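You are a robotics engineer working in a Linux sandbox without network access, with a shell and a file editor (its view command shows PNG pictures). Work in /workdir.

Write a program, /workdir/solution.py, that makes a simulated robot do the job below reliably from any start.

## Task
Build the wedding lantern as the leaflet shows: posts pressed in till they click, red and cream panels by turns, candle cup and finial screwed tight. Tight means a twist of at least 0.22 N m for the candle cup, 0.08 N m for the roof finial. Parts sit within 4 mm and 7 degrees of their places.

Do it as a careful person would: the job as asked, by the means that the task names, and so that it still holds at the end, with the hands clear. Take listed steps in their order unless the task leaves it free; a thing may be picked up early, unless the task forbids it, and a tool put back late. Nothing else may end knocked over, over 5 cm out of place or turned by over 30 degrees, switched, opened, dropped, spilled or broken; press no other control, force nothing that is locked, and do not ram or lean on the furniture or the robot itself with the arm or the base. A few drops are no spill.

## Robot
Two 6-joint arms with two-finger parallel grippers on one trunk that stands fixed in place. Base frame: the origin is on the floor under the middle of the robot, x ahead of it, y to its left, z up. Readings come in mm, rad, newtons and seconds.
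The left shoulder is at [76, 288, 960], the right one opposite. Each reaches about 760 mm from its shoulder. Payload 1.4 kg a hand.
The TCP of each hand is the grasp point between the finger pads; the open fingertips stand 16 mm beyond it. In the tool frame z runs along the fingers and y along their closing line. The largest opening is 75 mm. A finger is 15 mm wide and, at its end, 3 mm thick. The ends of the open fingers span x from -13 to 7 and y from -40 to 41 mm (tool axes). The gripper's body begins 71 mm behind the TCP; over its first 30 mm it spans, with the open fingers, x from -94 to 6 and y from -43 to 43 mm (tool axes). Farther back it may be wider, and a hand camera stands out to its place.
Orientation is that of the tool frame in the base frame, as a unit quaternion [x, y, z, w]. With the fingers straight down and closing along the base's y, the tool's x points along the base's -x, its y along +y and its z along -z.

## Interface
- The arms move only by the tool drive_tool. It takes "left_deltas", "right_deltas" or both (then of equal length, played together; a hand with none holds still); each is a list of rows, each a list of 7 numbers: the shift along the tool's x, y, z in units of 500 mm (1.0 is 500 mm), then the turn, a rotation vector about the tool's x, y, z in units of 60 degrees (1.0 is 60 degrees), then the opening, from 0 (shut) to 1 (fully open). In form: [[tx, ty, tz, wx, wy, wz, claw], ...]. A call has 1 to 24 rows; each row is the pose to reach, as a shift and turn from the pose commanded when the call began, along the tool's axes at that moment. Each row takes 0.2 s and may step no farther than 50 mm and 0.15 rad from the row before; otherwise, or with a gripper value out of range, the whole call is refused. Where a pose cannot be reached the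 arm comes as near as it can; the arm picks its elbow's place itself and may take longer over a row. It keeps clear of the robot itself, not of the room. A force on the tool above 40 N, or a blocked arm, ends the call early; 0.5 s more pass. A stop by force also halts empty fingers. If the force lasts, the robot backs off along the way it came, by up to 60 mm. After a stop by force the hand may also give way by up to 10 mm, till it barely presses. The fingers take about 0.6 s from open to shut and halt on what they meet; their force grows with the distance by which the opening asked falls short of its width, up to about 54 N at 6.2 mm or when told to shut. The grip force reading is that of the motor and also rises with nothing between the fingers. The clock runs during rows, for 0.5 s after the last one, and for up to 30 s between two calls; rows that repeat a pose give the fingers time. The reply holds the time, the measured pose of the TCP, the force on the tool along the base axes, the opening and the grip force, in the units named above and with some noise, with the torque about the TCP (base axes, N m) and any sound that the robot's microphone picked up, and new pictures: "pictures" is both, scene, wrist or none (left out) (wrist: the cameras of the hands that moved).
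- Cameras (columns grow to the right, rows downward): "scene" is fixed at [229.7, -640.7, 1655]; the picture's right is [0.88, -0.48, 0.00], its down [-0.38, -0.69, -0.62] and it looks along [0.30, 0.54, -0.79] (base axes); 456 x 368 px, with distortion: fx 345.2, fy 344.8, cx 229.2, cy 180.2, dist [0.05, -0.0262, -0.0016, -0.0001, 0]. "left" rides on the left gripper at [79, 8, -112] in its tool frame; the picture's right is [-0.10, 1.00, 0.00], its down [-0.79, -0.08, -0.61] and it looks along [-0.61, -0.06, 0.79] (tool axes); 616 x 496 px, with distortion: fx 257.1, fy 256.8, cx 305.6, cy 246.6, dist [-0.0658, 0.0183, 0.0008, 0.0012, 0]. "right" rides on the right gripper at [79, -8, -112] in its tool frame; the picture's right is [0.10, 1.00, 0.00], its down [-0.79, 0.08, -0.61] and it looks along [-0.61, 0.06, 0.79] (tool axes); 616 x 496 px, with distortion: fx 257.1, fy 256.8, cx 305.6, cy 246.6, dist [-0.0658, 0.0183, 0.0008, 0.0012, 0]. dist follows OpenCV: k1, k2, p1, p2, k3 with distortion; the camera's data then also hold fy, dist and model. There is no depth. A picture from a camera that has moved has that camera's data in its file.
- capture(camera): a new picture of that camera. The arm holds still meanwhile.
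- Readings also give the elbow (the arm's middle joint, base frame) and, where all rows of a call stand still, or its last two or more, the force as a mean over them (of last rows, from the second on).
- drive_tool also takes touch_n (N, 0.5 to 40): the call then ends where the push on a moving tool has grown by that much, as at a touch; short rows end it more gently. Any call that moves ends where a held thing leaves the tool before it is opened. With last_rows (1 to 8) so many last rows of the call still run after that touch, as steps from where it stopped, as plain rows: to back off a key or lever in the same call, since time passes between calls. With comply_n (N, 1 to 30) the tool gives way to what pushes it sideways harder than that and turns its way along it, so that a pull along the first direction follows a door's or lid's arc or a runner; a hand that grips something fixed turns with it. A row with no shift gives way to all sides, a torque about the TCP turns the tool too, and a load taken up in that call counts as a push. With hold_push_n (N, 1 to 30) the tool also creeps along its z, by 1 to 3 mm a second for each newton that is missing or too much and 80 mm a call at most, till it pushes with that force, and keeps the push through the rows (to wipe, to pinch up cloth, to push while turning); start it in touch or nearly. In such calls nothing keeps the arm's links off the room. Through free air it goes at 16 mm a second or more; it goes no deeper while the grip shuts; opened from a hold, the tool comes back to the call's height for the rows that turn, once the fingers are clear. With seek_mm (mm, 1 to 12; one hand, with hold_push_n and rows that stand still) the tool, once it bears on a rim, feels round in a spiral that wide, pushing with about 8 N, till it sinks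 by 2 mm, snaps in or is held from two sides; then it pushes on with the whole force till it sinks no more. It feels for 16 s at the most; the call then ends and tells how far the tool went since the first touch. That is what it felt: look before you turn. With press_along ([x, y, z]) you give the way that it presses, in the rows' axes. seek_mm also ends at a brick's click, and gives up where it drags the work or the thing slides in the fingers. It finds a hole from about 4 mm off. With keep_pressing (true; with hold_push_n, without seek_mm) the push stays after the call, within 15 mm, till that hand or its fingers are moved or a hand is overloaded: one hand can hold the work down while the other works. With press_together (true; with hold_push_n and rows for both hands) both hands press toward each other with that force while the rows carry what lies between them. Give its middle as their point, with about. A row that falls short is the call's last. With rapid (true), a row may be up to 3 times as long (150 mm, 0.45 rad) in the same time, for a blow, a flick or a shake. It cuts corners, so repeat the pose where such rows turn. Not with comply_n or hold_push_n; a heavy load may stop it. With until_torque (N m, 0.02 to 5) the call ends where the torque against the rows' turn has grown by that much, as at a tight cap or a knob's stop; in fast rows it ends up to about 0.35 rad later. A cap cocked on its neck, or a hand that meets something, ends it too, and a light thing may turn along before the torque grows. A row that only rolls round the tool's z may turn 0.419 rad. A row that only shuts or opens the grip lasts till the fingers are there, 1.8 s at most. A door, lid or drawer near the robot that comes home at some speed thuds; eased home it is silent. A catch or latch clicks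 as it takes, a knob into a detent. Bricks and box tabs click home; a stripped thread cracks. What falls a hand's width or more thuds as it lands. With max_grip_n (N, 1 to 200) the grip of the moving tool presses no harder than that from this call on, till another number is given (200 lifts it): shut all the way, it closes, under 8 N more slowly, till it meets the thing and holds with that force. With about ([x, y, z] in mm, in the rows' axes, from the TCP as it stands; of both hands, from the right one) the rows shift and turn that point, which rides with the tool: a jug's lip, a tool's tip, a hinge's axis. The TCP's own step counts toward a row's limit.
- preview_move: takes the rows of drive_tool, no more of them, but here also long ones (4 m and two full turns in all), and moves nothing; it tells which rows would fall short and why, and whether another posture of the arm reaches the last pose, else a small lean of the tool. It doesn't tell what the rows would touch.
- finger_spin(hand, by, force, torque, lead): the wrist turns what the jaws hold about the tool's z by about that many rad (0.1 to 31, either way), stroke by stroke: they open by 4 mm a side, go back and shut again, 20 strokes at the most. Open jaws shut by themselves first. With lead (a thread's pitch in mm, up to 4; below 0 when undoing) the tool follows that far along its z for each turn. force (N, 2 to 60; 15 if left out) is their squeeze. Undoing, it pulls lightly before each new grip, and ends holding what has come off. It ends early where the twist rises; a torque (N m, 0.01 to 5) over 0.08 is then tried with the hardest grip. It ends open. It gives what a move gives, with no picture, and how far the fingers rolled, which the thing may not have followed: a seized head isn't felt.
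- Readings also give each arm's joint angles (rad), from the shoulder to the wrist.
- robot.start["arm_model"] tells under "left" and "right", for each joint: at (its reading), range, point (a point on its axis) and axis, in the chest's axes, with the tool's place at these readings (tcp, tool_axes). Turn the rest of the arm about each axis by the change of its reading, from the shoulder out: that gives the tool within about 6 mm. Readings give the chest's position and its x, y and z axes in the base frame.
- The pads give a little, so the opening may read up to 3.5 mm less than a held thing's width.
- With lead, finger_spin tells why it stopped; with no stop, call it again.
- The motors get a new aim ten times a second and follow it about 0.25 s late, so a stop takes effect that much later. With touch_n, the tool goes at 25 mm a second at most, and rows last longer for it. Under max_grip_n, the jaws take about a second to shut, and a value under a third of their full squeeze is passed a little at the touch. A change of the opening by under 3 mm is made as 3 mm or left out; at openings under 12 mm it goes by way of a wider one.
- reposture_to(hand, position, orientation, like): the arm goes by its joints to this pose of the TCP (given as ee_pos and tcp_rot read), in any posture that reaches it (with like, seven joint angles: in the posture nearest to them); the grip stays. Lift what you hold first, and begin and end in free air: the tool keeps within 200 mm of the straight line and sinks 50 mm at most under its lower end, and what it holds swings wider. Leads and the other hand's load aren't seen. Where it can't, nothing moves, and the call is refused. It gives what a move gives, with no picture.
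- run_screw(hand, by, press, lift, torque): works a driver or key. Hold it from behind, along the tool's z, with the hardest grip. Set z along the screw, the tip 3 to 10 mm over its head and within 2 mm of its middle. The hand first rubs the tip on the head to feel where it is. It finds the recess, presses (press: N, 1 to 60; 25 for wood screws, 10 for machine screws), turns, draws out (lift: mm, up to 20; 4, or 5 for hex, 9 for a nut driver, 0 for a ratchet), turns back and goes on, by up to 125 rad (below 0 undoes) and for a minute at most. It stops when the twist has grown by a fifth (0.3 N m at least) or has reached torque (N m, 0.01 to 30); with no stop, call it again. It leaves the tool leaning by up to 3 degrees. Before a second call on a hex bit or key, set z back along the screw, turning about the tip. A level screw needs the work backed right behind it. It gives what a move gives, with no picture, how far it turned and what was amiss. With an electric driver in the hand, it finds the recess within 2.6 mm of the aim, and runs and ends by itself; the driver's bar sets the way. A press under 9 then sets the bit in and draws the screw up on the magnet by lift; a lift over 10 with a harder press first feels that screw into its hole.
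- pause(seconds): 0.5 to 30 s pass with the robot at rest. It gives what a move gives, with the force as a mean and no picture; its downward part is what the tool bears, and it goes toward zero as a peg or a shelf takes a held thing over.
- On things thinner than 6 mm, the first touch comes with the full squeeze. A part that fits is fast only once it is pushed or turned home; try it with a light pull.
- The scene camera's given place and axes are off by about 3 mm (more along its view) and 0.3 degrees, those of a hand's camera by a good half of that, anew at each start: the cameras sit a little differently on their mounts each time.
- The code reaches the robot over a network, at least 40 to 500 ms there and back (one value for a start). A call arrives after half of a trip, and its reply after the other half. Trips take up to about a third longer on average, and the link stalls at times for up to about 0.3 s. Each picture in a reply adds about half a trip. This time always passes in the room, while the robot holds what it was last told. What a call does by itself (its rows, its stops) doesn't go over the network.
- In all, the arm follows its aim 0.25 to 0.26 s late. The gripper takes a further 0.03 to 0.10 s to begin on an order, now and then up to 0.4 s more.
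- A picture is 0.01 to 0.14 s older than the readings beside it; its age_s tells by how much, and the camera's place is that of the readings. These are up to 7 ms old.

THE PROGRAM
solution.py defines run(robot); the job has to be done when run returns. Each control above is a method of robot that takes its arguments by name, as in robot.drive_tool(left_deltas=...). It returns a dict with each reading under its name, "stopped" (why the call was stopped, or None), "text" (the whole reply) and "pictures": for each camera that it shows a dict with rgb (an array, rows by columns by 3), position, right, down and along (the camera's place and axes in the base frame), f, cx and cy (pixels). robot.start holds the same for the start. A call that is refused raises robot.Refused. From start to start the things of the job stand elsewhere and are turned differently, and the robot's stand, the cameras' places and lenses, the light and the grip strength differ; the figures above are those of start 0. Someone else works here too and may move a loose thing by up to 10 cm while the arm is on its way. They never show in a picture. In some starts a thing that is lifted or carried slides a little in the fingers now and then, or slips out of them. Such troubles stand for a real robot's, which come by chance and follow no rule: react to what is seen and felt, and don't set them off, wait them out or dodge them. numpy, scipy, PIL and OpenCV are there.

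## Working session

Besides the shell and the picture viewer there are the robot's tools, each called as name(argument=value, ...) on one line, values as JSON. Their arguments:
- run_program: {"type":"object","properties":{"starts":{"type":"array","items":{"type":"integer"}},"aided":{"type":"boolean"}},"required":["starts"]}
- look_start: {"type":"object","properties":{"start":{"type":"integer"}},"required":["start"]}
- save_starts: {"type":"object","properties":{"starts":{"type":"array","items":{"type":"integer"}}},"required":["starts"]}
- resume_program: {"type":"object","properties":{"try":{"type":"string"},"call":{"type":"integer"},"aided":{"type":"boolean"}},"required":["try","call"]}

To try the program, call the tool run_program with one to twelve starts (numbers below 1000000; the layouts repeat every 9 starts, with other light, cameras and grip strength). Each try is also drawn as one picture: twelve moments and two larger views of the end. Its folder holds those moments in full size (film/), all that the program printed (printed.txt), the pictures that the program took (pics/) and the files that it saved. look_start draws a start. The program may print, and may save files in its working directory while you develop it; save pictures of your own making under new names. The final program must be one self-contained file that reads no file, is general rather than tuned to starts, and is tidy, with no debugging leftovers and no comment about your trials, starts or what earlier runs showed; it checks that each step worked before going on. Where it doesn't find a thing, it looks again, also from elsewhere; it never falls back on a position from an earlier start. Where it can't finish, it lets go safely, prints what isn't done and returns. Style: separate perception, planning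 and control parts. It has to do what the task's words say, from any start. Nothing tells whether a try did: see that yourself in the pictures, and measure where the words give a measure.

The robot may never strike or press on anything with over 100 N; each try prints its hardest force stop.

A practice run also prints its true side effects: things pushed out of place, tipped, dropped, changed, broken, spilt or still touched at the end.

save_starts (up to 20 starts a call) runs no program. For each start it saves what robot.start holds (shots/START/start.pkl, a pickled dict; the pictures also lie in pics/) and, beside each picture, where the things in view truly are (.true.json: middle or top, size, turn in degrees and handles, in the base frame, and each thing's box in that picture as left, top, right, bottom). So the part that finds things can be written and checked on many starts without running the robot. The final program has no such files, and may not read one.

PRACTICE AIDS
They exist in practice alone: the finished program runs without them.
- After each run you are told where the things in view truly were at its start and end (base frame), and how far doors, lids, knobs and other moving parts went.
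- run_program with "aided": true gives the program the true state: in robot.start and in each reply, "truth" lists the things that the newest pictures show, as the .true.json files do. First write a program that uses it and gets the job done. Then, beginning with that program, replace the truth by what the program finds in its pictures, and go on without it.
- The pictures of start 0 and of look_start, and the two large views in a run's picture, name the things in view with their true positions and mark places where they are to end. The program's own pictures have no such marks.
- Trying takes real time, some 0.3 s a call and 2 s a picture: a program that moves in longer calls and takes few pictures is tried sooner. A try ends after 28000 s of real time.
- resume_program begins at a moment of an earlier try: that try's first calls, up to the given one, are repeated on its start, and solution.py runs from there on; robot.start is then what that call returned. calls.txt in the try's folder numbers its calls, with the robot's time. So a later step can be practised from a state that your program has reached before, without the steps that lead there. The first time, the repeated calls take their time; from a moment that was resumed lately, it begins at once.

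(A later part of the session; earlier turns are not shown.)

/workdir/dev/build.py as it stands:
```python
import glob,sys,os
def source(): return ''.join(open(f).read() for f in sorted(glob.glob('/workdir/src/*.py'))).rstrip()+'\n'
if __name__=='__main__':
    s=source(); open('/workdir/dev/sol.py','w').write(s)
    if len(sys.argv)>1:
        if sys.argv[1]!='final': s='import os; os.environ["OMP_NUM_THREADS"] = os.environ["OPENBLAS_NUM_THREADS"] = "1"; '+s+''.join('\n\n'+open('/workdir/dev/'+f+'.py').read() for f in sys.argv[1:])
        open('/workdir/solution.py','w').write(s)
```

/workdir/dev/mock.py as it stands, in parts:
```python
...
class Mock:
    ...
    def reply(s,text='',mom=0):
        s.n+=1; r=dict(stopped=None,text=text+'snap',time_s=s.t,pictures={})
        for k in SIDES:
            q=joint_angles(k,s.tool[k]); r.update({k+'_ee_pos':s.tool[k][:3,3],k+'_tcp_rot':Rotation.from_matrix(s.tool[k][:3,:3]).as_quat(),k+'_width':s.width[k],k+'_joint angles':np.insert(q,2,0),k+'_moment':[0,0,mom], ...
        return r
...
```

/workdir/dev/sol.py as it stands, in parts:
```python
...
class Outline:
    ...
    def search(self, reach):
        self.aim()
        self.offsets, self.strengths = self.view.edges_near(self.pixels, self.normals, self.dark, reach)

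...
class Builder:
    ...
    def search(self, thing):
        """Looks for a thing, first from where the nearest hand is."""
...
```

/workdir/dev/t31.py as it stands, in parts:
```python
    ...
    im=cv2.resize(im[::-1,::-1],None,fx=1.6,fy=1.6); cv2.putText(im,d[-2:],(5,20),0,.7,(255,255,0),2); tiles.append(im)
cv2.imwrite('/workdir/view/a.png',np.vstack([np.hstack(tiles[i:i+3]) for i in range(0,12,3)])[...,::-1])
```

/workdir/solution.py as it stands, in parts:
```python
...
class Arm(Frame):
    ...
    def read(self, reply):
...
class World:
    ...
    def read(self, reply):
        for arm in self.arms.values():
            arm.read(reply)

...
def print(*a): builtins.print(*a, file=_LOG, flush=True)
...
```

```bash
cd /workdir/dev; export OMP_NUM_THREADS=1; (python3 mock2.py 1 5 12 > /tmp/a & python3 mock2.py 7 8 15 > /tmp/b; wait; cat /tmp/a /tmp/b | cut -c1-150); python3 build.py final; python3 -m pyflakes ../solution.py 2>&1 | head; python3 -c "import ast;ast.parse(open('/workdir/solution.py').read())"; awk 'length>135' ../solution.py | wc -l; wc ../solution.py; cp -r ../src ../src_bak11
```

```text
1    ! the deck: the place of the deck is out of reach [('deck', -9)]
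    ! the deck: the place of the deck is out of reach [('deck', -9)]
    ! the candle cup: the place of the candle cup is out of reach [('candle cup', -10)]
    ! the candle cup: the place of the candle cup is out of reach [('candle cup', -10)]
  t 1557 calls 857 pics 230 cpu 38 least 0.13 19/9 106/45 325/45 49/58 65/58 20/56 32/53 28/54 34/44 34/40 37/42 39/57 59/35 51/53 65/39 48/68 54/33 5
5  t 1461 calls 819 pics 212 cpu 35 least 0.12 19/9 44/50 292/48 40/53 65/58 19/63 32/59 33/51 30/51 35/51 32/57 36/52 52/37 50/46 54/64 49/73 54/33 5
12  t 1404 calls 777 pics 196 cpu 38 least 0.05 21/9 44/62 242/54 30/63 60/33 19/62 34/58 36/47 36/40 39/49 38/51 40/52 53/35 53/53 58/47 52/65 56/33 
7  t 1404 calls 779 pics 195 cpu 34 least 0.09 18/9 43/62 250/48 38/66 65/60 19/63 33/60 32/49 35/40 43/44 40/55 39/53 52/34 51/59 59/48 48/73 56/31 5
8    ! post 2: the place of the post 2 is out of reach [('post 2', -14)]
python3.13: No module named pyflakes
1
  2454  14267 122612 ../solution.py
Traceback (most recent call last):
  File "/workdir/dev/mock2.py", line 24, in <module>
    b.pick=pick; print(i,end=''); play(b)
                                  ~~~~^^^
  File "/workdir/dev/mock.py", line 72, in play
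    elif not b.attempt(n,a): print('  FAILED',n); break
             ~~~~~~~~~^^^^^
  File "/workdir/dev/sol.py", line 2027, in attempt
    action()
    ~~~~~~^^
  File "/workdir/dev/sol.py", line 2379, in put_post
    self.release(self.hands["right"], post, POST, self.world.deck, post.haunts[self.world.deck])
                                                                   ~~~~~~~~~~~^^^^^^^^^^^^^^^^^
KeyError: <sol.Thing object at 0x7f81c55b8eb0>
```

```bash
cd /workdir/dev; export OMP_NUM_THREADS=1; sed -i "s/text=text+'snap'/text=text+'snap'*any(p.is_held and s.b.world.deck in p.haunts for p in s.b.world.posts)/" mock.py; (python3 mock2.py 8 > /tmp/a & python3 mock2.py 15 > /tmp/b; wait; cat /tmp/a /tmp/b | cut -c1-150); grep -h -o "snap[^']*" ../runs/032_*/log.txt | sort | uniq -c; awk 'length>135' ../solution.py
```

```text
8    ! post 2: the place of the post 2 is out of reach [('post 2', -14)]
  t 1396 calls 777 pics 204 cpu 33 least 0.04 19/9 48/64 250/53 40/62 27/62 28/60 33/50 45/40 34/58 36/48 40/41 40/58 52/33 50/56 55/65 48/71 55/39 58
15  t 1417 calls 803 pics 200 cpu 35 least 0.11 20/9 48/62 270/50 30/62 56/62 24/62 32/59 33/38 31/50 36/51 38/53 40/57 50/37 51/55 55/49 50/72 55/32 
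     69 snap
            run = (run if sum(ease for _, ease in run) > 0 else []) + [(heading, min((angles[2] - Arm.STRETCHED) / (8 * DEG) + 0.5, 1))]
```

run_program(starts=[84,85,86,87,88,89,90,91,92,93,94,95])

```text
start 84: the program ran to its end; ended at 1400 s after 788 calls; force stops 0; side effects: none; picture: runs/034_start84/film.png
truly, at the start (base frame, mm): lantern deck middle [499.0, 119.0, 756.0], turned -108.0 degrees; battery candle middle [461.0, -57.0, 768.0], turned -100.0 degrees; wedding panel middle [548.0, -308.0, 803.0], turned -122.0 degrees; blossom panel middle [463.0, -446.0, 803.0], turned -122.0 degrees; wedding panel middle [520.0, -354.0, 803.0], turned -122.0 degrees; blossom panel middle [434.0, -492.0, 803.0], turned -122.0 degrees; wedding panel middle [491.0, -400.0, 803.0], turned -122.0 degrees; blossom panel middle [406.0, -538.0, 803.0], turned -122.0 degrees; lantern crown middle [535.0, 305.0, 748.0], turned -93.0 degrees; lantern roof middle [685.0, 157.0, 772.0], turned -100.0 degrees; candle cup middle [465.0, -1.0, 754.0], turned -86.0 degrees; lantern post middle [608.0, -346.0, 818.0], turned -122.0 degrees; lantern post middle [580.0, -391.0, 818.0], turned -122.0 degrees; lantern post middle [552.0, -437.0, 818.0], turned -122.0 degrees; lantern post middle [523.0, -483.0, 818.0], turned -122.0 degrees; lantern post middle [495.0, -529.0, 818.0], turned -122.0 degrees
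truly, at the end (base frame, mm): lantern deck middle [489.0, -101.0, 786.0], turned -156.0 degrees; wedding panel middle [539.0, -106.0, 833.0], turned -5.0 degrees; blossom panel middle [509.0, -144.0, 833.0], turned -66.0 degrees; wedding panel middle [460.0, -142.0, 833.0], turned -125.0 degrees; wedding panel middle [467.0, -52.0, 833.0], turned -66.0 degrees; blossom panel middle [439.0, -96.0, 833.0], turned -6.0 degrees; lantern crown middle [489.0, -101.0, 901.0], turned -96.0 degrees; lantern roof middle [489.0, -101.0, 933.0], turned -159.0 degrees; candle cup middle [489.0, -100.0, 817.0], turned -126.0 degrees; lantern post middle [495.0, -43.0, 841.0], turned -85.0 degrees; lantern post middle [536.0, -135.0, 841.0], turned -86.0 degrees; lantern post middle [442.0, -67.0, 841.0], turned -76.0 degrees; lantern post middle [483.0, -159.0, 841.0], turned -75.0 degrees; lantern post middle [436.0, -125.0, 841.0], turned -55.0 degrees; roof finial middle [489.0, -101.0, 974.0], turned -59.0 degrees; panel rack middle [501.0, -438.0, 753.0], turned -122.0 degrees
the finial: stopped in row 9 (right hand): the held thing left the tool; the commanded pose is now the measured one
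the finial: the foot isn't where it was
the finial: stopped in row 11 (right hand): the held thing left the tool; the commanded pose is now the measured one
the finial: stopped in row 12 (right hand): the held thing left the tool; the commanded pose is now the measured one
The lantern is built.

start 85: the program ran to its end; ended at 1510 s after 940 calls; force stops 0; side effects: none; picture: runs/034_start85/film.png
truly, at the start (base frame, mm): lantern deck middle [506.0, 119.0, 756.0], turned -87.0 degrees; battery candle middle [453.0, -72.0, 768.0], turned -114.0 degrees; wedding panel middle [482.0, -224.0, 803.0], turned -111.0 degrees; blossom panel middle [424.0, -375.0, 803.0], turned -111.0 degrees; wedding panel middle [462.0, -275.0, 803.0], turned -111.0 degrees; blossom panel middle [404.0, -426.0, 803.0], turned -111.0 degrees; wedding panel middle [443.0, -325.0, 803.0], turned -111.0 degrees; blossom panel middle [385.0, -476.0, 803.0], turned -111.0 degrees; lantern crown middle [546.0, 323.0, 748.0], turned -112.0 degrees; lantern roof middle [722.0, 147.0, 772.0], turned -76.0 degrees; candle cup middle [461.0, -2.0, 754.0], turned -83.0 degrees; lantern post middle [548.0, -250.0, 818.0], turned -111.0 degrees; lantern post middle [529.0, -300.0, 818.0], turned -111.0 degrees; lantern post middle [509.0, -350.0, 818.0], turned -111.0 degrees; lantern post middle [490.0, -401.0, 818.0], turned -111.0 degrees; lantern post middle [471.0, -451.0, 818.0], turned -111.0 degrees
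truly, at the end (base frame, mm): lantern deck middle [467.0, -71.0, 786.0], turned -93.0 degrees; wedding panel middle [520.0, -73.0, 833.0], turned -3.0 degrees; blossom panel middle [489.0, -114.0, 833.0], turned -63.0 degrees; wedding panel middle [439.0, -113.0, 833.0], turned -123.0 degrees; blossom panel middle [493.0, -30.0, 833.0], turned -123.0 degrees; wedding panel middle [443.0, -23.0, 833.0], turned -63.0 degrees; blossom panel middle [417.0, -68.0, 833.0], turned -3.0 degrees; lantern crown middle [467.0, -71.0, 901.0], turned -154.0 degrees; lantern roof middle [467.0, -71.0, 933.0], turned -96.0 degrees; lantern post middle [519.0, -45.0, 841.0], turned -63.0 degrees; lantern post middle [470.0, -13.0, 841.0], turned -72.0 degrees; lantern post middle [515.0, -103.0, 841.0], turned -83.0 degrees; lantern post middle [418.0, -39.0, 841.0], turned -63.0 degrees; lantern post middle [464.0, -129.0, 841.0], turned -73.0 degrees; lantern post middle [415.0, -97.0, 841.0], turned -33.0 degrees; roof finial middle [467.0, -71.0, 974.0], turned -88.0 degrees
red panel 3: the red panel 3 doesn't go in
red panel 3: the red panel 3 doesn't go in
red panel 3: the red panel 3 doesn't go in
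The lantern is built.

start 86: the program ran to its end; ended at 1723 s after 914 calls; force stops 0; side effects: none; picture: runs/034_start86/film.png
truly, at the start (base frame, mm): lantern deck middle [565.0, 73.0, 756.0], turned -109.0 degrees; battery candle middle [462.0, -116.0, 768.0], turned -118.0 degrees; wedding panel middle [441.0, -232.0, 803.0], turned -101.0 degrees; blossom panel middle [410.0, -391.0, 803.0], turned -101.0 degrees; wedding panel middle [431.0, -285.0, 803.0], turned -101.0 degrees; blossom panel middle [400.0, -444.0, 803.0], turned -101.0 degrees; wedding panel middle [420.0, -338.0, 803.0], turned -101.0 degrees; blossom panel middle [389.0, -497.0, 803.0], turned -101.0 degrees; lantern crown middle [635.0, 277.0, 748.0], turned -89.0 degrees; lantern roof middle [792.0, 138.0, 772.0], turned -109.0 degrees; candle cup middle [513.0, -51.0, 754.0], turned -86.0 degrees; lantern post middle [511.0, -245.0, 818.0], turned -101.0 degrees; lantern post middle [500.0, -298.0, 818.0], turned -101.0 degrees; lantern post middle [490.0, -351.0, 818.0], turned -101.0 degrees; lantern post middle [480.0, -404.0, 818.0], turned -101.0 degrees; lantern post middle [469.0, -457.0, 818.0], turned -101.0 degrees
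truly, at the end (base frame, mm): lantern deck middle [497.0, -113.0, 786.0], turned -158.0 degrees; wedding panel middle [544.0, -119.0, 833.0], turned -8.0 degrees; blossom panel middle [517.0, -163.0, 833.0], turned -68.0 degrees; wedding panel middle [466.0, -153.0, 833.0], turned -127.0 degrees; blossom panel middle [444.0, -106.0, 833.0], turned -8.0 degrees; lantern crown middle [497.0, -113.0, 901.0], turned -159.0 degrees; lantern roof middle [497.0, -113.0, 933.0], turned -161.0 degrees; candle cup middle [497.0, -113.0, 817.0], turned -116.0 degrees; lantern post middle [543.0, -149.0, 841.0], turned -78.0 degrees; lantern post middle [451.0, -78.0, 841.0], turned -57.0 degrees; lantern post middle [490.0, -171.0, 841.0], turned -67.0 degrees; lantern post middle [444.0, -135.0, 841.0], turned 4.0 degrees; roof finial middle [497.0, -113.0, 974.0], turned -50.0 degrees; panel rack middle [443.0, -370.0, 753.0], turned -101.0 degrees; lantern foot middle [497.0, -113.0, 776.0], turned -105.0 degrees
post 6: the post 6 doesn't go in
The lantern is built.

start 87: the program ran to its end; ended at 1510 s after 914 calls; force stops 0; side effects: none; picture: runs/034_start87/film.png
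truly, at the start (base frame, mm): lantern deck middle [530.0, 160.0, 756.0], turned -100.0 degrees; battery candle middle [463.0, -132.0, 768.0], turned -93.0 degrees; wedding panel middle [467.0, -233.0, 803.0], turned -100.0 degrees; blossom panel middle [439.0, -393.0, 803.0], turned -100.0 degrees; wedding panel middle [457.0, -287.0, 803.0], turned -100.0 degrees; blossom panel middle [430.0, -446.0, 803.0], turned -100.0 degrees; wedding panel middle [448.0, -340.0, 803.0], turned -100.0 degrees; blossom panel middle [420.0, -499.0, 803.0], turned -100.0 degrees; lantern crown middle [551.0, 350.0, 748.0], turned -101.0 degrees; lantern roof middle [714.0, 213.0, 772.0], turned -92.0 degrees; candle cup middle [491.0, 22.0, 754.0], turned -110.0 degrees; lantern post middle [537.0, -246.0, 818.0], turned -100.0 degrees; lantern post middle [527.0, -299.0, 818.0], turned -100.0 degrees; lantern post middle [518.0, -352.0, 818.0], turned -100.0 degrees; lantern post middle [509.0, -405.0, 818.0], turned -100.0 degrees; lantern post middle [500.0, -459.0, 818.0], turned -100.0 degrees
truly, at the end (base frame, mm): lantern deck middle [472.0, -94.0, 786.0], turned -95.0 degrees; wedding panel middle [522.0, -99.0, 833.0], turned -5.0 degrees; blossom panel middle [493.0, -140.0, 833.0], turned -65.0 degrees; wedding panel middle [443.0, -135.0, 833.0], turned -125.0 degrees; blossom panel middle [419.0, -89.0, 833.0], turned -5.0 degrees; lantern crown middle [472.0, -94.0, 901.0], turned -156.0 degrees; lantern roof middle [472.0, -94.0, 933.0], turned -158.0 degrees; candle cup middle [473.0, -95.0, 817.0], turned -139.0 degrees; lantern post middle [519.0, -128.0, 841.0], turned -65.0 degrees; lantern post middle [424.0, -61.0, 841.0], turned -55.0 degrees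; lantern post middle [467.0, -152.0, 841.0], turned -55.0 degrees; lantern post middle [419.0, -119.0, 841.0], turned -45.0 degrees; roof finial middle [472.0, -94.0, 974.0], turned -10.0 degrees; panel rack middle [471.0, -371.0, 753.0], turned -100.0 degrees; lantern foot middle [473.0, -95.0, 776.0], turned -98.0 degrees
the crown: the crown isn't where it was
the finial: stopped in row 9 (right hand): the held thing left the tool; the commanded pose is now the measured one
The lantern is built.

start 88: the program ran to its end; ended at 1473 s after 963 calls; force stops 0; side effects: none; picture: runs/034_start88/film.png
truly, at the start (base frame, mm): lantern deck middle [505.0, 165.0, 756.0], turned -95.0 degrees; battery candle middle [466.0, -32.0, 768.0], turned -92.0 degrees; wedding panel middle [530.0, -177.0, 803.0], turned -116.0 degrees; blossom panel middle [459.0, -322.0, 803.0], turned -116.0 degrees; wedding panel middle [506.0, -225.0, 803.0], turned -116.0 degrees; blossom panel middle [436.0, -371.0, 803.0], turned -116.0 degrees; wedding panel middle [483.0, -274.0, 803.0], turned -116.0 degrees; blossom panel middle [412.0, -420.0, 803.0], turned -116.0 degrees; lantern crown middle [512.0, 353.0, 748.0], turned -99.0 degrees; lantern roof middle [685.0, 207.0, 772.0], turned -94.0 degrees; candle cup middle [464.0, 31.0, 754.0], turned -70.0 degrees; lantern post middle [594.0, -207.0, 818.0], turned -116.0 degrees; lantern post middle [570.0, -256.0, 818.0], turned -116.0 degrees; lantern post middle [547.0, -305.0, 818.0], turned -116.0 degrees; lantern post middle [523.0, -353.0, 818.0], turned -116.0 degrees; lantern post middle [500.0, -402.0, 818.0], turned -116.0 degrees
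truly, at the end (base frame, mm): lantern deck middle [465.0, -47.0, 786.0], turned -88.0 degrees; wedding panel middle [440.0, -95.0, 833.0], turned -118.0 degrees; blossom panel middle [494.0, -92.0, 833.0], turned -58.0 degrees; blossom panel middle [489.0, -3.0, 833.0], turned -118.0 degrees; wedding panel middle [439.0, -5.0, 833.0], turned -58.0 degrees; blossom panel middle [415.0, -49.0, 833.0], turned 2.0 degrees; lantern crown middle [465.0, -47.0, 901.0], turned -149.0 degrees; lantern roof middle [465.0, -47.0, 933.0], turned -151.0 degrees; candle cup middle [466.0, -47.0, 817.0], turned -127.0 degrees; lantern post middle [514.0, -16.0, 841.0], turned -79.0 degrees; lantern post middle [517.0, -74.0, 841.0], turned -97.0 degrees; lantern post middle [463.0, 11.0, 841.0], turned -78.0 degrees; lantern post middle [468.0, -105.0, 841.0], turned -77.0 degrees; lantern post middle [414.0, -20.0, 841.0], turned -67.0 degrees; lantern post middle [416.0, -78.0, 841.0], turned -69.0 degrees; roof finial middle [465.0, -47.0, 974.0], turned -66.0 degrees
red panel 2: the red panel 1 doesn't go in
the roof: the roof doesn't go in
The lantern is built.

start 89: the program ran to its end; ended at 1452 s after 884 calls; force stops 0; side effects: none; picture: runs/034_start89/film.png
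truly, at the start (base frame, mm): lantern deck middle [491.0, 201.0, 756.0], turned -94.0 degrees; battery candle middle [461.0, -7.0, 768.0], turned -109.0 degrees; wedding panel middle [502.0, -159.0, 803.0], turned -93.0 degrees; blossom panel middle [492.0, -321.0, 803.0], turned -93.0 degrees; wedding panel middle [498.0, -213.0, 803.0], turned -93.0 degrees; blossom panel middle [489.0, -375.0, 803.0], turned -93.0 degrees; wedding panel middle [495.0, -267.0, 803.0], turned -93.0 degrees; blossom panel middle [485.0, -429.0, 803.0], turned -93.0 degrees; lantern crown middle [529.0, 404.0, 748.0], turned -90.0 degrees; lantern roof middle [742.0, 285.0, 772.0], turned -64.0 degrees; candle cup middle [476.0, 74.0, 754.0], turned -81.0 degrees; lantern post middle [572.0, -163.0, 818.0], turned -93.0 degrees; lantern post middle [569.0, -217.0, 818.0], turned -93.0 degrees; lantern post middle [566.0, -271.0, 818.0], turned -93.0 degrees; lantern post middle [563.0, -325.0, 818.0], turned -93.0 degrees; lantern post middle [560.0, -379.0, 818.0], turned -93.0 degrees
truly, at the end (base frame, mm): lantern deck middle [456.0, -39.0, 786.0], turned -89.0 degrees; wedding panel middle [506.0, -38.0, 833.0], turned 1.0 degrees; blossom panel middle [481.0, -82.0, 833.0], turned -59.0 degrees; wedding panel middle [431.0, -82.0, 833.0], turned -119.0 degrees; blossom panel middle [406.0, -39.0, 833.0], turned 1.0 degrees; lantern crown middle [456.0, -39.0, 901.0], turned 150.0 degrees; lantern roof middle [456.0, -39.0, 933.0], turned -93.0 degrees; lantern post middle [506.0, -67.0, 841.0], turned -69.0 degrees; lantern post middle [405.0, -10.0, 841.0], turned -49.0 degrees; lantern post middle [456.0, -97.0, 841.0], turned -49.0 degrees; lantern post middle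 [406.0, -68.0, 841.0], turned -49.0 degrees; roof finial middle [456.0, -39.0, 974.0], turned -55.0 degrees; panel rack middle [521.0, -296.0, 753.0], turned -93.0 degrees; lantern foot middle [457.0, -39.0, 776.0], turned -93.0 degrees
the candle: the candle doesn't go in
red panel 3: the red panel 3 doesn't go in
The lantern is built.

start 90: the program ran to its end; ended at 1459 s after 893 calls; force stops 0; side effects: none; picture: runs/034_start90/film.png
truly, at the start (base frame, mm): lantern deck middle [533.0, 154.0, 756.0], turned -98.0 degrees; battery candle middle [460.0, -56.0, 768.0], turned -119.0 degrees; wedding panel middle [477.0, -225.0, 803.0], turned -90.0 degrees; blossom panel middle [476.0, -387.0, 803.0], turned -90.0 degrees; wedding panel middle [477.0, -279.0, 803.0], turned -90.0 degrees; blossom panel middle [476.0, -441.0, 803.0], turned -90.0 degrees; wedding panel middle [476.0, -333.0, 803.0], turned -90.0 degrees; blossom panel middle [475.0, -495.0, 803.0], turned -90.0 degrees; lantern crown middle [661.0, 361.0, 748.0], turned -98.0 degrees; lantern roof middle [696.0, 180.0, 772.0], turned -96.0 degrees; candle cup middle [493.0, 36.0, 754.0], turned -108.0 degrees; lantern post middle [548.0, -226.0, 818.0], turned -90.0 degrees; lantern post middle [548.0, -280.0, 818.0], turned -90.0 degrees; lantern post middle [547.0, -334.0, 818.0], turned -90.0 degrees; lantern post middle [547.0, -388.0, 818.0], turned -90.0 degrees; lantern post middle [547.0, -442.0, 818.0], turned -90.0 degrees
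truly, at the end (base frame, mm): lantern deck middle [493.0, -85.0, 786.0], turned -94.0 degrees; wedding panel middle [543.0, -89.0, 833.0], turned -4.0 degrees; blossom panel middle [513.0, -127.0, 833.0], turned -64.0 degrees; wedding panel middle [465.0, -126.0, 833.0], turned -124.0 degrees; blossom panel middle [522.0, -42.0, 833.0], turned -124.0 degrees; blossom panel middle [443.0, -81.0, 833.0], turned -4.0 degrees; lantern crown middle [493.0, -85.0, 901.0], turned -155.0 degrees; lantern roof middle [493.0, -85.0, 933.0], turned -157.0 degrees; lantern post middle [541.0, -118.0, 841.0], turned -74.0 degrees; lantern post middle [445.0, -52.0, 841.0], turned -44.0 degrees; lantern post middle [489.0, -143.0, 841.0], turned -54.0 degrees; lantern post middle [441.0, -110.0, 841.0], turned -45.0 degrees; roof finial middle [493.0, -85.0, 974.0], turned -85.0 degrees; panel rack middle [504.0, -360.0, 753.0], turned -90.0 degrees; lantern foot middle [494.0, -85.0, 776.0], turned -97.0 degrees
cream panel 2: the cream panel 2 doesn't go in
cream panel 2: the cream panel 2 doesn't go in
The lantern is built.

start 91: the program ran to its end; ended at 1529 s after 948 calls; force stops 0; side effects: none; picture: runs/034_start91/film.png
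truly, at the start (base frame, mm): lantern deck middle [561.0, 153.0, 756.0], turned -98.0 degrees; battery candle middle [491.0, -55.0, 768.0], turned -98.0 degrees; wedding panel middle [497.0, -194.0, 803.0], turned -103.0 degrees; blossom panel middle [461.0, -351.0, 803.0], turned -103.0 degrees; wedding panel middle [485.0, -246.0, 803.0], turned -103.0 degrees; blossom panel middle [449.0, -404.0, 803.0], turned -103.0 degrees; wedding panel middle [473.0, -299.0, 803.0], turned -103.0 degrees; blossom panel middle [436.0, -457.0, 803.0], turned -103.0 degrees; lantern crown middle [623.0, 361.0, 748.0], turned -122.0 degrees; lantern roof middle [719.0, 133.0, 772.0], turned -97.0 degrees; candle cup middle [482.0, 8.0, 754.0], turned -101.0 degrees; lantern post middle [567.0, -210.0, 818.0], turned -103.0 degrees; lantern post middle [554.0, -262.0, 818.0], turned -103.0 degrees; lantern post middle [542.0, -315.0, 818.0], turned -103.0 degrees; lantern post middle [530.0, -367.0, 818.0], turned -103.0 degrees; lantern post middle [518.0, -420.0, 818.0], turned -103.0 degrees
truly, at the end (base frame, mm): lantern deck middle [489.0, -90.0, 786.0], turned -96.0 degrees; wedding panel middle [542.0, -95.0, 833.0], turned -6.0 degrees; blossom panel middle [510.0, -135.0, 833.0], turned -66.0 degrees; wedding panel middle [461.0, -128.0, 833.0], turned -126.0 degrees; blossom panel middle [440.0, -84.0, 833.0], turned -6.0 degrees; lantern crown middle [489.0, -89.0, 901.0], turned -157.0 degrees; lantern roof middle [489.0, -89.0, 933.0], turned -99.0 degrees; candle cup middle [490.0, -90.0, 817.0], turned -140.0 degrees; lantern post middle [536.0, -124.0, 841.0], turned -76.0 degrees; lantern post middle [442.0, -55.0, 841.0], turned -66.0 degrees; lantern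 post middle [483.0, -147.0, 841.0], turned -66.0 degrees; lantern post middle [436.0, -113.0, 841.0], turned -56.0 degrees; roof finial middle [489.0, -89.0, 974.0], turned -100.0 degrees; panel rack middle [494.0, -331.0, 753.0], turned -103.0 degrees; lantern foot middle [490.0, -90.0, 776.0], turned -101.0 degrees
post 5: the post 5 doesn't go in
The lantern is built.

start 92: the program ran to its end; ended at 1397 s after 852 calls; force stops 0; side effects: none; picture: runs/034_start92/film.png
truly, at the start (base frame, mm): lantern deck middle [486.0, 120.0, 756.0], turned -97.0 degrees; battery candle middle [584.0, 36.0, 768.0], turned -113.0 degrees; wedding panel middle [440.0, -194.0, 803.0], turned -91.0 degrees; blossom panel middle [439.0, -356.0, 803.0], turned -91.0 degrees; wedding panel middle [440.0, -248.0, 803.0], turned -91.0 degrees; blossom panel middle [438.0, -410.0, 803.0], turned -91.0 degrees; wedding panel middle [439.0, -302.0, 803.0], turned -91.0 degrees; blossom panel middle [438.0, -464.0, 803.0], turned -91.0 degrees; lantern crown middle [529.0, 313.0, 748.0], turned -109.0 degrees; lantern roof middle [686.0, 192.0, 772.0], turned -99.0 degrees; candle cup middle [424.0, 10.0, 754.0], turned -104.0 degrees; lantern post middle [511.0, -194.0, 818.0], turned -91.0 degrees; lantern post middle [511.0, -248.0, 818.0], turned -91.0 degrees; lantern post middle [510.0, -302.0, 818.0], turned -91.0 degrees; lantern post middle [510.0, -356.0, 818.0], turned -91.0 degrees; lantern post middle [509.0, -410.0, 818.0], turned -91.0 degrees
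truly, at the end (base frame, mm): lantern deck middle [446.0, -56.0, 786.0], turned -156.0 degrees; blossom panel middle [465.0, -99.0, 833.0], turned -66.0 degrees; wedding panel middle [416.0, -97.0, 833.0], turned -126.0 degrees; blossom panel middle [474.0, -18.0, 833.0], turned -126.0 degrees; wedding panel middle [425.0, -7.0, 833.0], turned -66.0 degrees; blossom panel middle [399.0, -51.0, 833.0], turned -6.0 degrees; lantern crown middle [446.0, -56.0, 901.0], turned -157.0 degrees; lantern roof middle [446.0, -56.0, 933.0], turned -159.0 degrees; lantern post middle [499.0, -33.0, 841.0], turned -56.0 degrees; lantern post middle [452.0, 2.0, 841.0], turned -56.0 degrees; lantern post middle [493.0, -90.0, 841.0], turned -66.0 degrees; lantern post middle [399.0, -22.0, 841.0], turned -46.0 degrees; lantern post middle [440.0, -114.0, 841.0], turned -46.0 degrees; lantern post middle [393.0, -79.0, 841.0], turned -46.0 degrees; roof finial middle [446.0, -56.0, 974.0], turned -113.0 degrees; panel rack middle [467.0, -329.0, 753.0], turned -91.0 degrees
red panel 1: the red panel 1 isn't where it was
The lantern is built.

start 93: the program ran to its end; ended at 1492 s after 881 calls; force stops 0; side effects: none; picture: runs/034_start93/film.png
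truly, at the start (base frame, mm): lantern deck middle [499.0, 119.0, 756.0], turned -108.0 degrees; battery candle middle [461.0, -57.0, 768.0], turned -100.0 degrees; wedding panel middle [548.0, -308.0, 803.0], turned -122.0 degrees; blossom panel middle [463.0, -446.0, 803.0], turned -122.0 degrees; wedding panel middle [520.0, -354.0, 803.0], turned -122.0 degrees; blossom panel middle [434.0, -492.0, 803.0], turned -122.0 degrees; wedding panel middle [491.0, -400.0, 803.0], turned -122.0 degrees; blossom panel middle [406.0, -538.0, 803.0], turned -122.0 degrees; lantern crown middle [535.0, 305.0, 748.0], turned -93.0 degrees; lantern roof middle [685.0, 157.0, 772.0], turned -100.0 degrees; candle cup middle [465.0, -1.0, 754.0], turned -86.0 degrees; lantern post middle [608.0, -346.0, 818.0], turned -122.0 degrees; lantern post middle [580.0, -391.0, 818.0], turned -122.0 degrees; lantern post middle [552.0, -437.0, 818.0], turned -122.0 degrees; lantern post middle [523.0, -483.0, 818.0], turned -122.0 degrees; lantern post middle [495.0, -529.0, 818.0], turned -122.0 degrees
truly, at the end (base frame, mm): lantern deck middle [490.0, -100.0, 786.0], turned -158.0 degrees; wedding panel middle [537.0, -107.0, 833.0], turned -8.0 degrees; blossom panel middle [510.0, -149.0, 833.0], turned -68.0 degrees; wedding panel middle [459.0, -139.0, 833.0], turned -128.0 degrees; blossom panel middle [443.0, -93.0, 833.0], turned -8.0 degrees; lantern crown middle [490.0, -100.0, 901.0], turned -159.0 degrees; lantern roof middle [490.0, -100.0, 933.0], turned -161.0 degrees; lantern post middle [536.0, -136.0, 841.0], turned -88.0 degrees; lantern post middle [444.0, -64.0, 841.0], turned -69.0 degrees; lantern post middle [482.0, -157.0, 841.0], turned -78.0 degrees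; lantern post middle [436.0, -121.0, 841.0], turned -58.0 degrees; roof finial middle [490.0, -100.0, 974.0], turned -60.0 degrees; panel rack middle [501.0, -438.0, 753.0], turned -122.0 degrees; lantern foot middle [490.0, -100.0, 776.0], turned -104.0 degrees
post 1: the post 1 doesn't go in
red panel 1: the red panel 1 doesn't go in
The lantern is built.

start 94: the program ran to its end; ended at 1432 s after 913 calls; force stops 0; side effects: none; picture: runs/034_start94/film.png
truly, at the start (base frame, mm): lantern deck middle [506.0, 119.0, 756.0], turned -87.0 degrees; battery candle middle [453.0, -72.0, 768.0], turned -114.0 degrees; wedding panel middle [482.0, -224.0, 803.0], turned -111.0 degrees; blossom panel middle [424.0, -375.0, 803.0], turned -111.0 degrees; wedding panel middle [462.0, -275.0, 803.0], turned -111.0 degrees; blossom panel middle [404.0, -426.0, 803.0], turned -111.0 degrees; wedding panel middle [443.0, -325.0, 803.0], turned -111.0 degrees; blossom panel middle [385.0, -476.0, 803.0], turned -111.0 degrees; lantern crown middle [546.0, 323.0, 748.0], turned -112.0 degrees; lantern roof middle [722.0, 147.0, 772.0], turned -76.0 degrees; candle cup middle [461.0, -2.0, 754.0], turned -83.0 degrees; lantern post middle [548.0, -250.0, 818.0], turned -111.0 degrees; lantern post middle [529.0, -300.0, 818.0], turned -111.0 degrees; lantern post middle [509.0, -350.0, 818.0], turned -111.0 degrees; lantern post middle [490.0, -401.0, 818.0], turned -111.0 degrees; lantern post middle [471.0, -451.0, 818.0], turned -111.0 degrees
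truly, at the end (base frame, mm): lantern deck middle [462.0, -54.0, 786.0], turned -91.0 degrees; wedding panel middle [512.0, -55.0, 833.0], turned -1.0 degrees; blossom panel middle [487.0, -100.0, 833.0], turned -61.0 degrees; wedding panel middle [436.0, -97.0, 833.0], turned -121.0 degrees; blossom panel middle [488.0, -11.0, 833.0], turned -121.0 degrees; blossom panel middle [412.0, -53.0, 833.0], turned -1.0 degrees; lantern crown middle [462.0, -54.0, 901.0], turned -152.0 degrees; lantern roof middle [462.0, -54.0, 933.0], turned -94.0 degrees; lantern post middle [463.0, 4.0, 841.0], turned -71.0 degrees; lantern post middle [511.0, -84.0, 841.0], turned -71.0 degrees; lantern post middle [412.0, -24.0, 841.0], turned -62.0 degrees; lantern post middle [461.0, -112.0, 841.0], turned -71.0 degrees; lantern post middle [411.0, -82.0, 841.0], turned -31.0 degrees; roof finial middle [462.0, -54.0, 974.0], turned -95.0 degrees; panel rack middle [459.0, -360.0, 753.0], turned -111.0 degrees; lantern foot middle [462.0, -55.0, 776.0], turned -101.0 degrees
red panel 3: the red panel 3 doesn't go in
cream panel 3: the cream panel 3 doesn't go in
The lantern is built.

start 95: the program ran to its end; ended at 1496 s after 981 calls; force stops 0; side effects: none; picture: runs/034_start95/film.png
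truly, at the start (base frame, mm): lantern deck middle [565.0, 73.0, 756.0], turned -109.0 degrees; battery candle middle [462.0, -116.0, 768.0], turned -118.0 degrees; wedding panel middle [441.0, -232.0, 803.0], turned -101.0 degrees; blossom panel middle [410.0, -391.0, 803.0], turned -101.0 degrees; wedding panel middle [431.0, -285.0, 803.0], turned -101.0 degrees; blossom panel middle [400.0, -444.0, 803.0], turned -101.0 degrees; wedding panel middle [420.0, -338.0, 803.0], turned -101.0 degrees; blossom panel middle [389.0, -497.0, 803.0], turned -101.0 degrees; lantern crown middle [635.0, 277.0, 748.0], turned -89.0 degrees; lantern roof middle [792.0, 138.0, 772.0], turned -109.0 degrees; candle cup middle [513.0, -51.0, 754.0], turned -86.0 degrees; lantern post middle [511.0, -245.0, 818.0], turned -101.0 degrees; lantern post middle [500.0, -298.0, 818.0], turned -101.0 degrees; lantern post middle [490.0, -351.0, 818.0], turned -101.0 degrees; lantern post middle [480.0, -404.0, 818.0], turned -101.0 degrees; lantern post middle [469.0, -457.0, 818.0], turned -101.0 degrees
truly, at the end (base frame, mm): lantern deck middle [495.0, -114.0, 786.0], turned -159.0 degrees; wedding panel middle [544.0, -122.0, 833.0], turned -9.0 degrees; blossom panel middle [512.0, -161.0, 833.0], turned -69.0 degrees; wedding panel middle [463.0, -153.0, 833.0], turned -129.0 degrees; blossom panel middle [448.0, -107.0, 833.0], turned -9.0 degrees; lantern crown middle [495.0, -114.0, 901.0], turned -160.0 degrees; lantern roof middle [495.0, -114.0, 933.0], turned -162.0 degrees; candle cup middle [495.0, -113.0, 817.0], turned -119.0 degrees; lantern post middle [540.0, -151.0, 841.0], turned -79.0 degrees; lantern post middle [450.0, -77.0, 841.0], turned -49.0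 degrees; lantern post middle [485.0, -171.0, 841.0], turned -69.0 degrees; lantern post middle [440.0, -135.0, 841.0], turned 1.0 degrees; roof finial middle [495.0, -114.0, 974.0], turned -63.0 degrees; panel rack middle [443.0, -370.0, 753.0], turned -101.0 degrees; lantern foot middle [495.0, -113.0, 776.0], turned -106.0 degrees
post 4: the post 4 doesn't go in
red panel 1: the red panel 1 doesn't go in
red panel 3: the red panel 3 doesn't go in
The lantern is built.
```

```bash
cd /workdir; cat src/*.py | diff -B - solution.py | head -5; ls runs/034_start84 runs/034_start84/film | tr '\n' ' '; echo; tail -n 6 runs/034_start84/calls.txt | cut -c1-260; python3 - <<'EOF'
from PIL import Image
im=Image.open('/workdir/runs/034_start84/film.png'); print(im.size)
EOF
```

```text
runs/034_start84: calls.txt film film.png pics printed.txt solution.py  runs/034_start84/film: 00_0s.png 01_53s.png 02_90s.png 03_150s.png 04_239s.png 05_327s.png 06_501s.png 07_656s.png 08_810s.png 09_1001s.png 10_1174s.png 11_1400s.png 
783 1390.7 s drive_tool
784 1392.9 s drive_tool
785 1394.3 s drive_tool
786 1395.1 s drive_tool
787 1396.3 s drive_tool
788 1400.4 s drive_tool
(1280, 1000)
```

View /workdir/runs/034_start84/film.png

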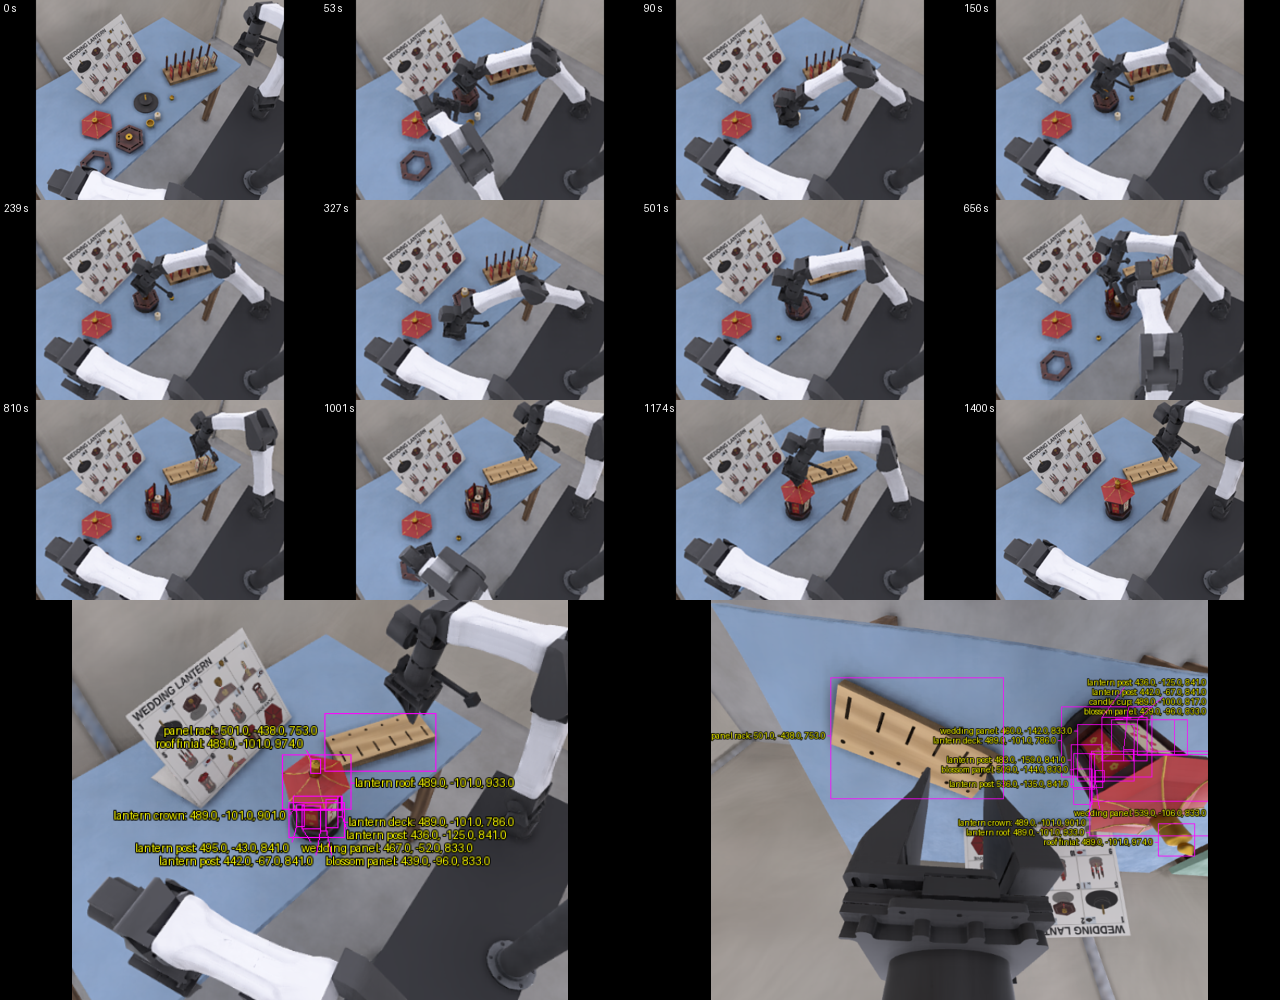

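```bash
cd /workdir; python3 - <<'EOF'
import cv2,glob,numpy as np,re
rows=[]
for s in range(84,96):
    fs=sorted(glob.glob(f'runs/034_start{s}/film/*.png')); t=[int(re.search(r'_(\d+)s',f.split('/')[-1])[1]) for f in fs]
    k=min(range(12),key=lambda i:abs(t[i]-(t[-1]-520))); o=[]
    for i in (k,11):
        im=cv2.imread(fs[i]); h,w=im.shape[:2]; c=cv2.resize(im[int(.17*h):int(.8*h),int(.25*w):int(.78*w)],(260,250),interpolation=cv2.INTER_CUBIC)
        cv2.putText(c,f'{s} {t[i]}s',(3,14),0,.5,(0,255,255),1); o.append(c)
    rows.append(np.hstack(o))
cv2.imwrite('view/a.png',np.vstack([np.hstack(rows[i:i+3]) for i in range(0,12,3)]))
EOF
```

```text
(no output)
```

View /workdir/view/a.png

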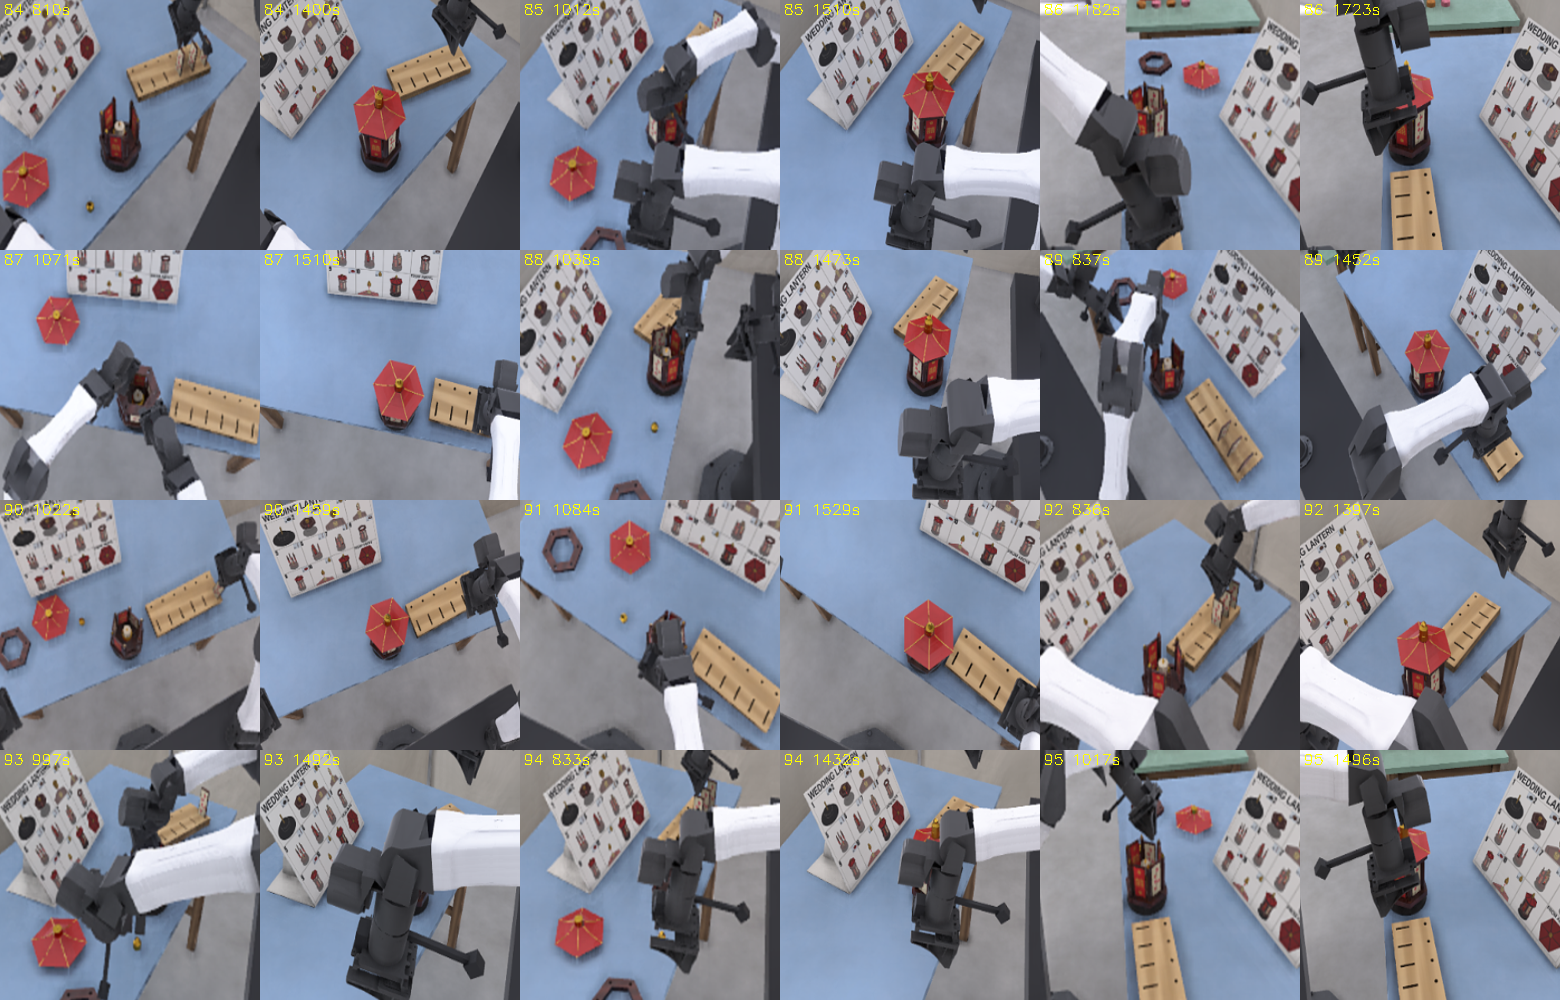

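```bash
cd /workdir; cat dev/ps.py; grep -v "drive_tool$" runs/034_start84/calls.txt | head -12; echo; grep -v "drive_tool$" runs/034_start87/calls.txt | head; ls runs/034_start84/pics | grep png | tail -48 | tr '\n' ' '; python3 - <<'EOF'
import cv2,glob,numpy as np
ims=[]
for s in range(84,96):
    fs=sorted(glob.glob(f'runs/034_start{s}/pics/*_left.png')); f=fs[-16]
    im=cv2.imread(f)[::-1,::-1]; im=(255*(im/255.)**.7).astype(np.uint8); c=cv2.resize(im[120:496,60:556],(390,296)); cv2.putText(c,f'{s} '+f.split('/')[-1],(3,14),0,.5,(0,255,255),1); ims.append(c)
cv2.imwrite('view/a.png',np.vstack([np.hstack(ims[i:i+4]) for i in range(0,12,4)]))
EOF
```

```text
import sys,glob
from sheet import sheet
fs=[]
for a in sys.argv[3:]:
    r,s,ns=a.split('.')
    for n in ns.split(','): fs+=glob.glob('/workdir/runs/%03d_start%s/pics/%03d_*.png'%(int(r),s,int(n)))
sheet(fs,int(sys.argv[1]),None,float(sys.argv[2]))
1 4.9 s reposture_to
3 8.7 s reposture_to
743 1313.4 s reposture_to
754 1330.1 s reposture_to
768 1360.7 s reposture_to

1 5.7 s reposture_to
3 9.4 s reposture_to
717 1184.8 s reposture_to
675_left.png 678_left.png 682_left.png 684_left.png 692_left.png 693_right.png 694_left.png 695_right.png 697_left.png 698_right.png 700_left.png 701_right.png 703_left.png 704_right.png 706_left.png 707_right.png 710_left.png 711_right.png 716_right.png 718_right.png 725_right.png 726_right.png 728_right.png 730_right.png 734_right.png 736_right.png 738_right.png 745_right.png 751_right.png 758_right.png 764_right.png 770_right.png 777_right.png 783_right.png 789_right.png 795_right.png 802_right.png 807_right.png 808_right.png 810_right.png 812_right.png 818_right.png 820_right.png 827_right.png 832_right.png 834_right.png 842_right.png 849_right.png 
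```

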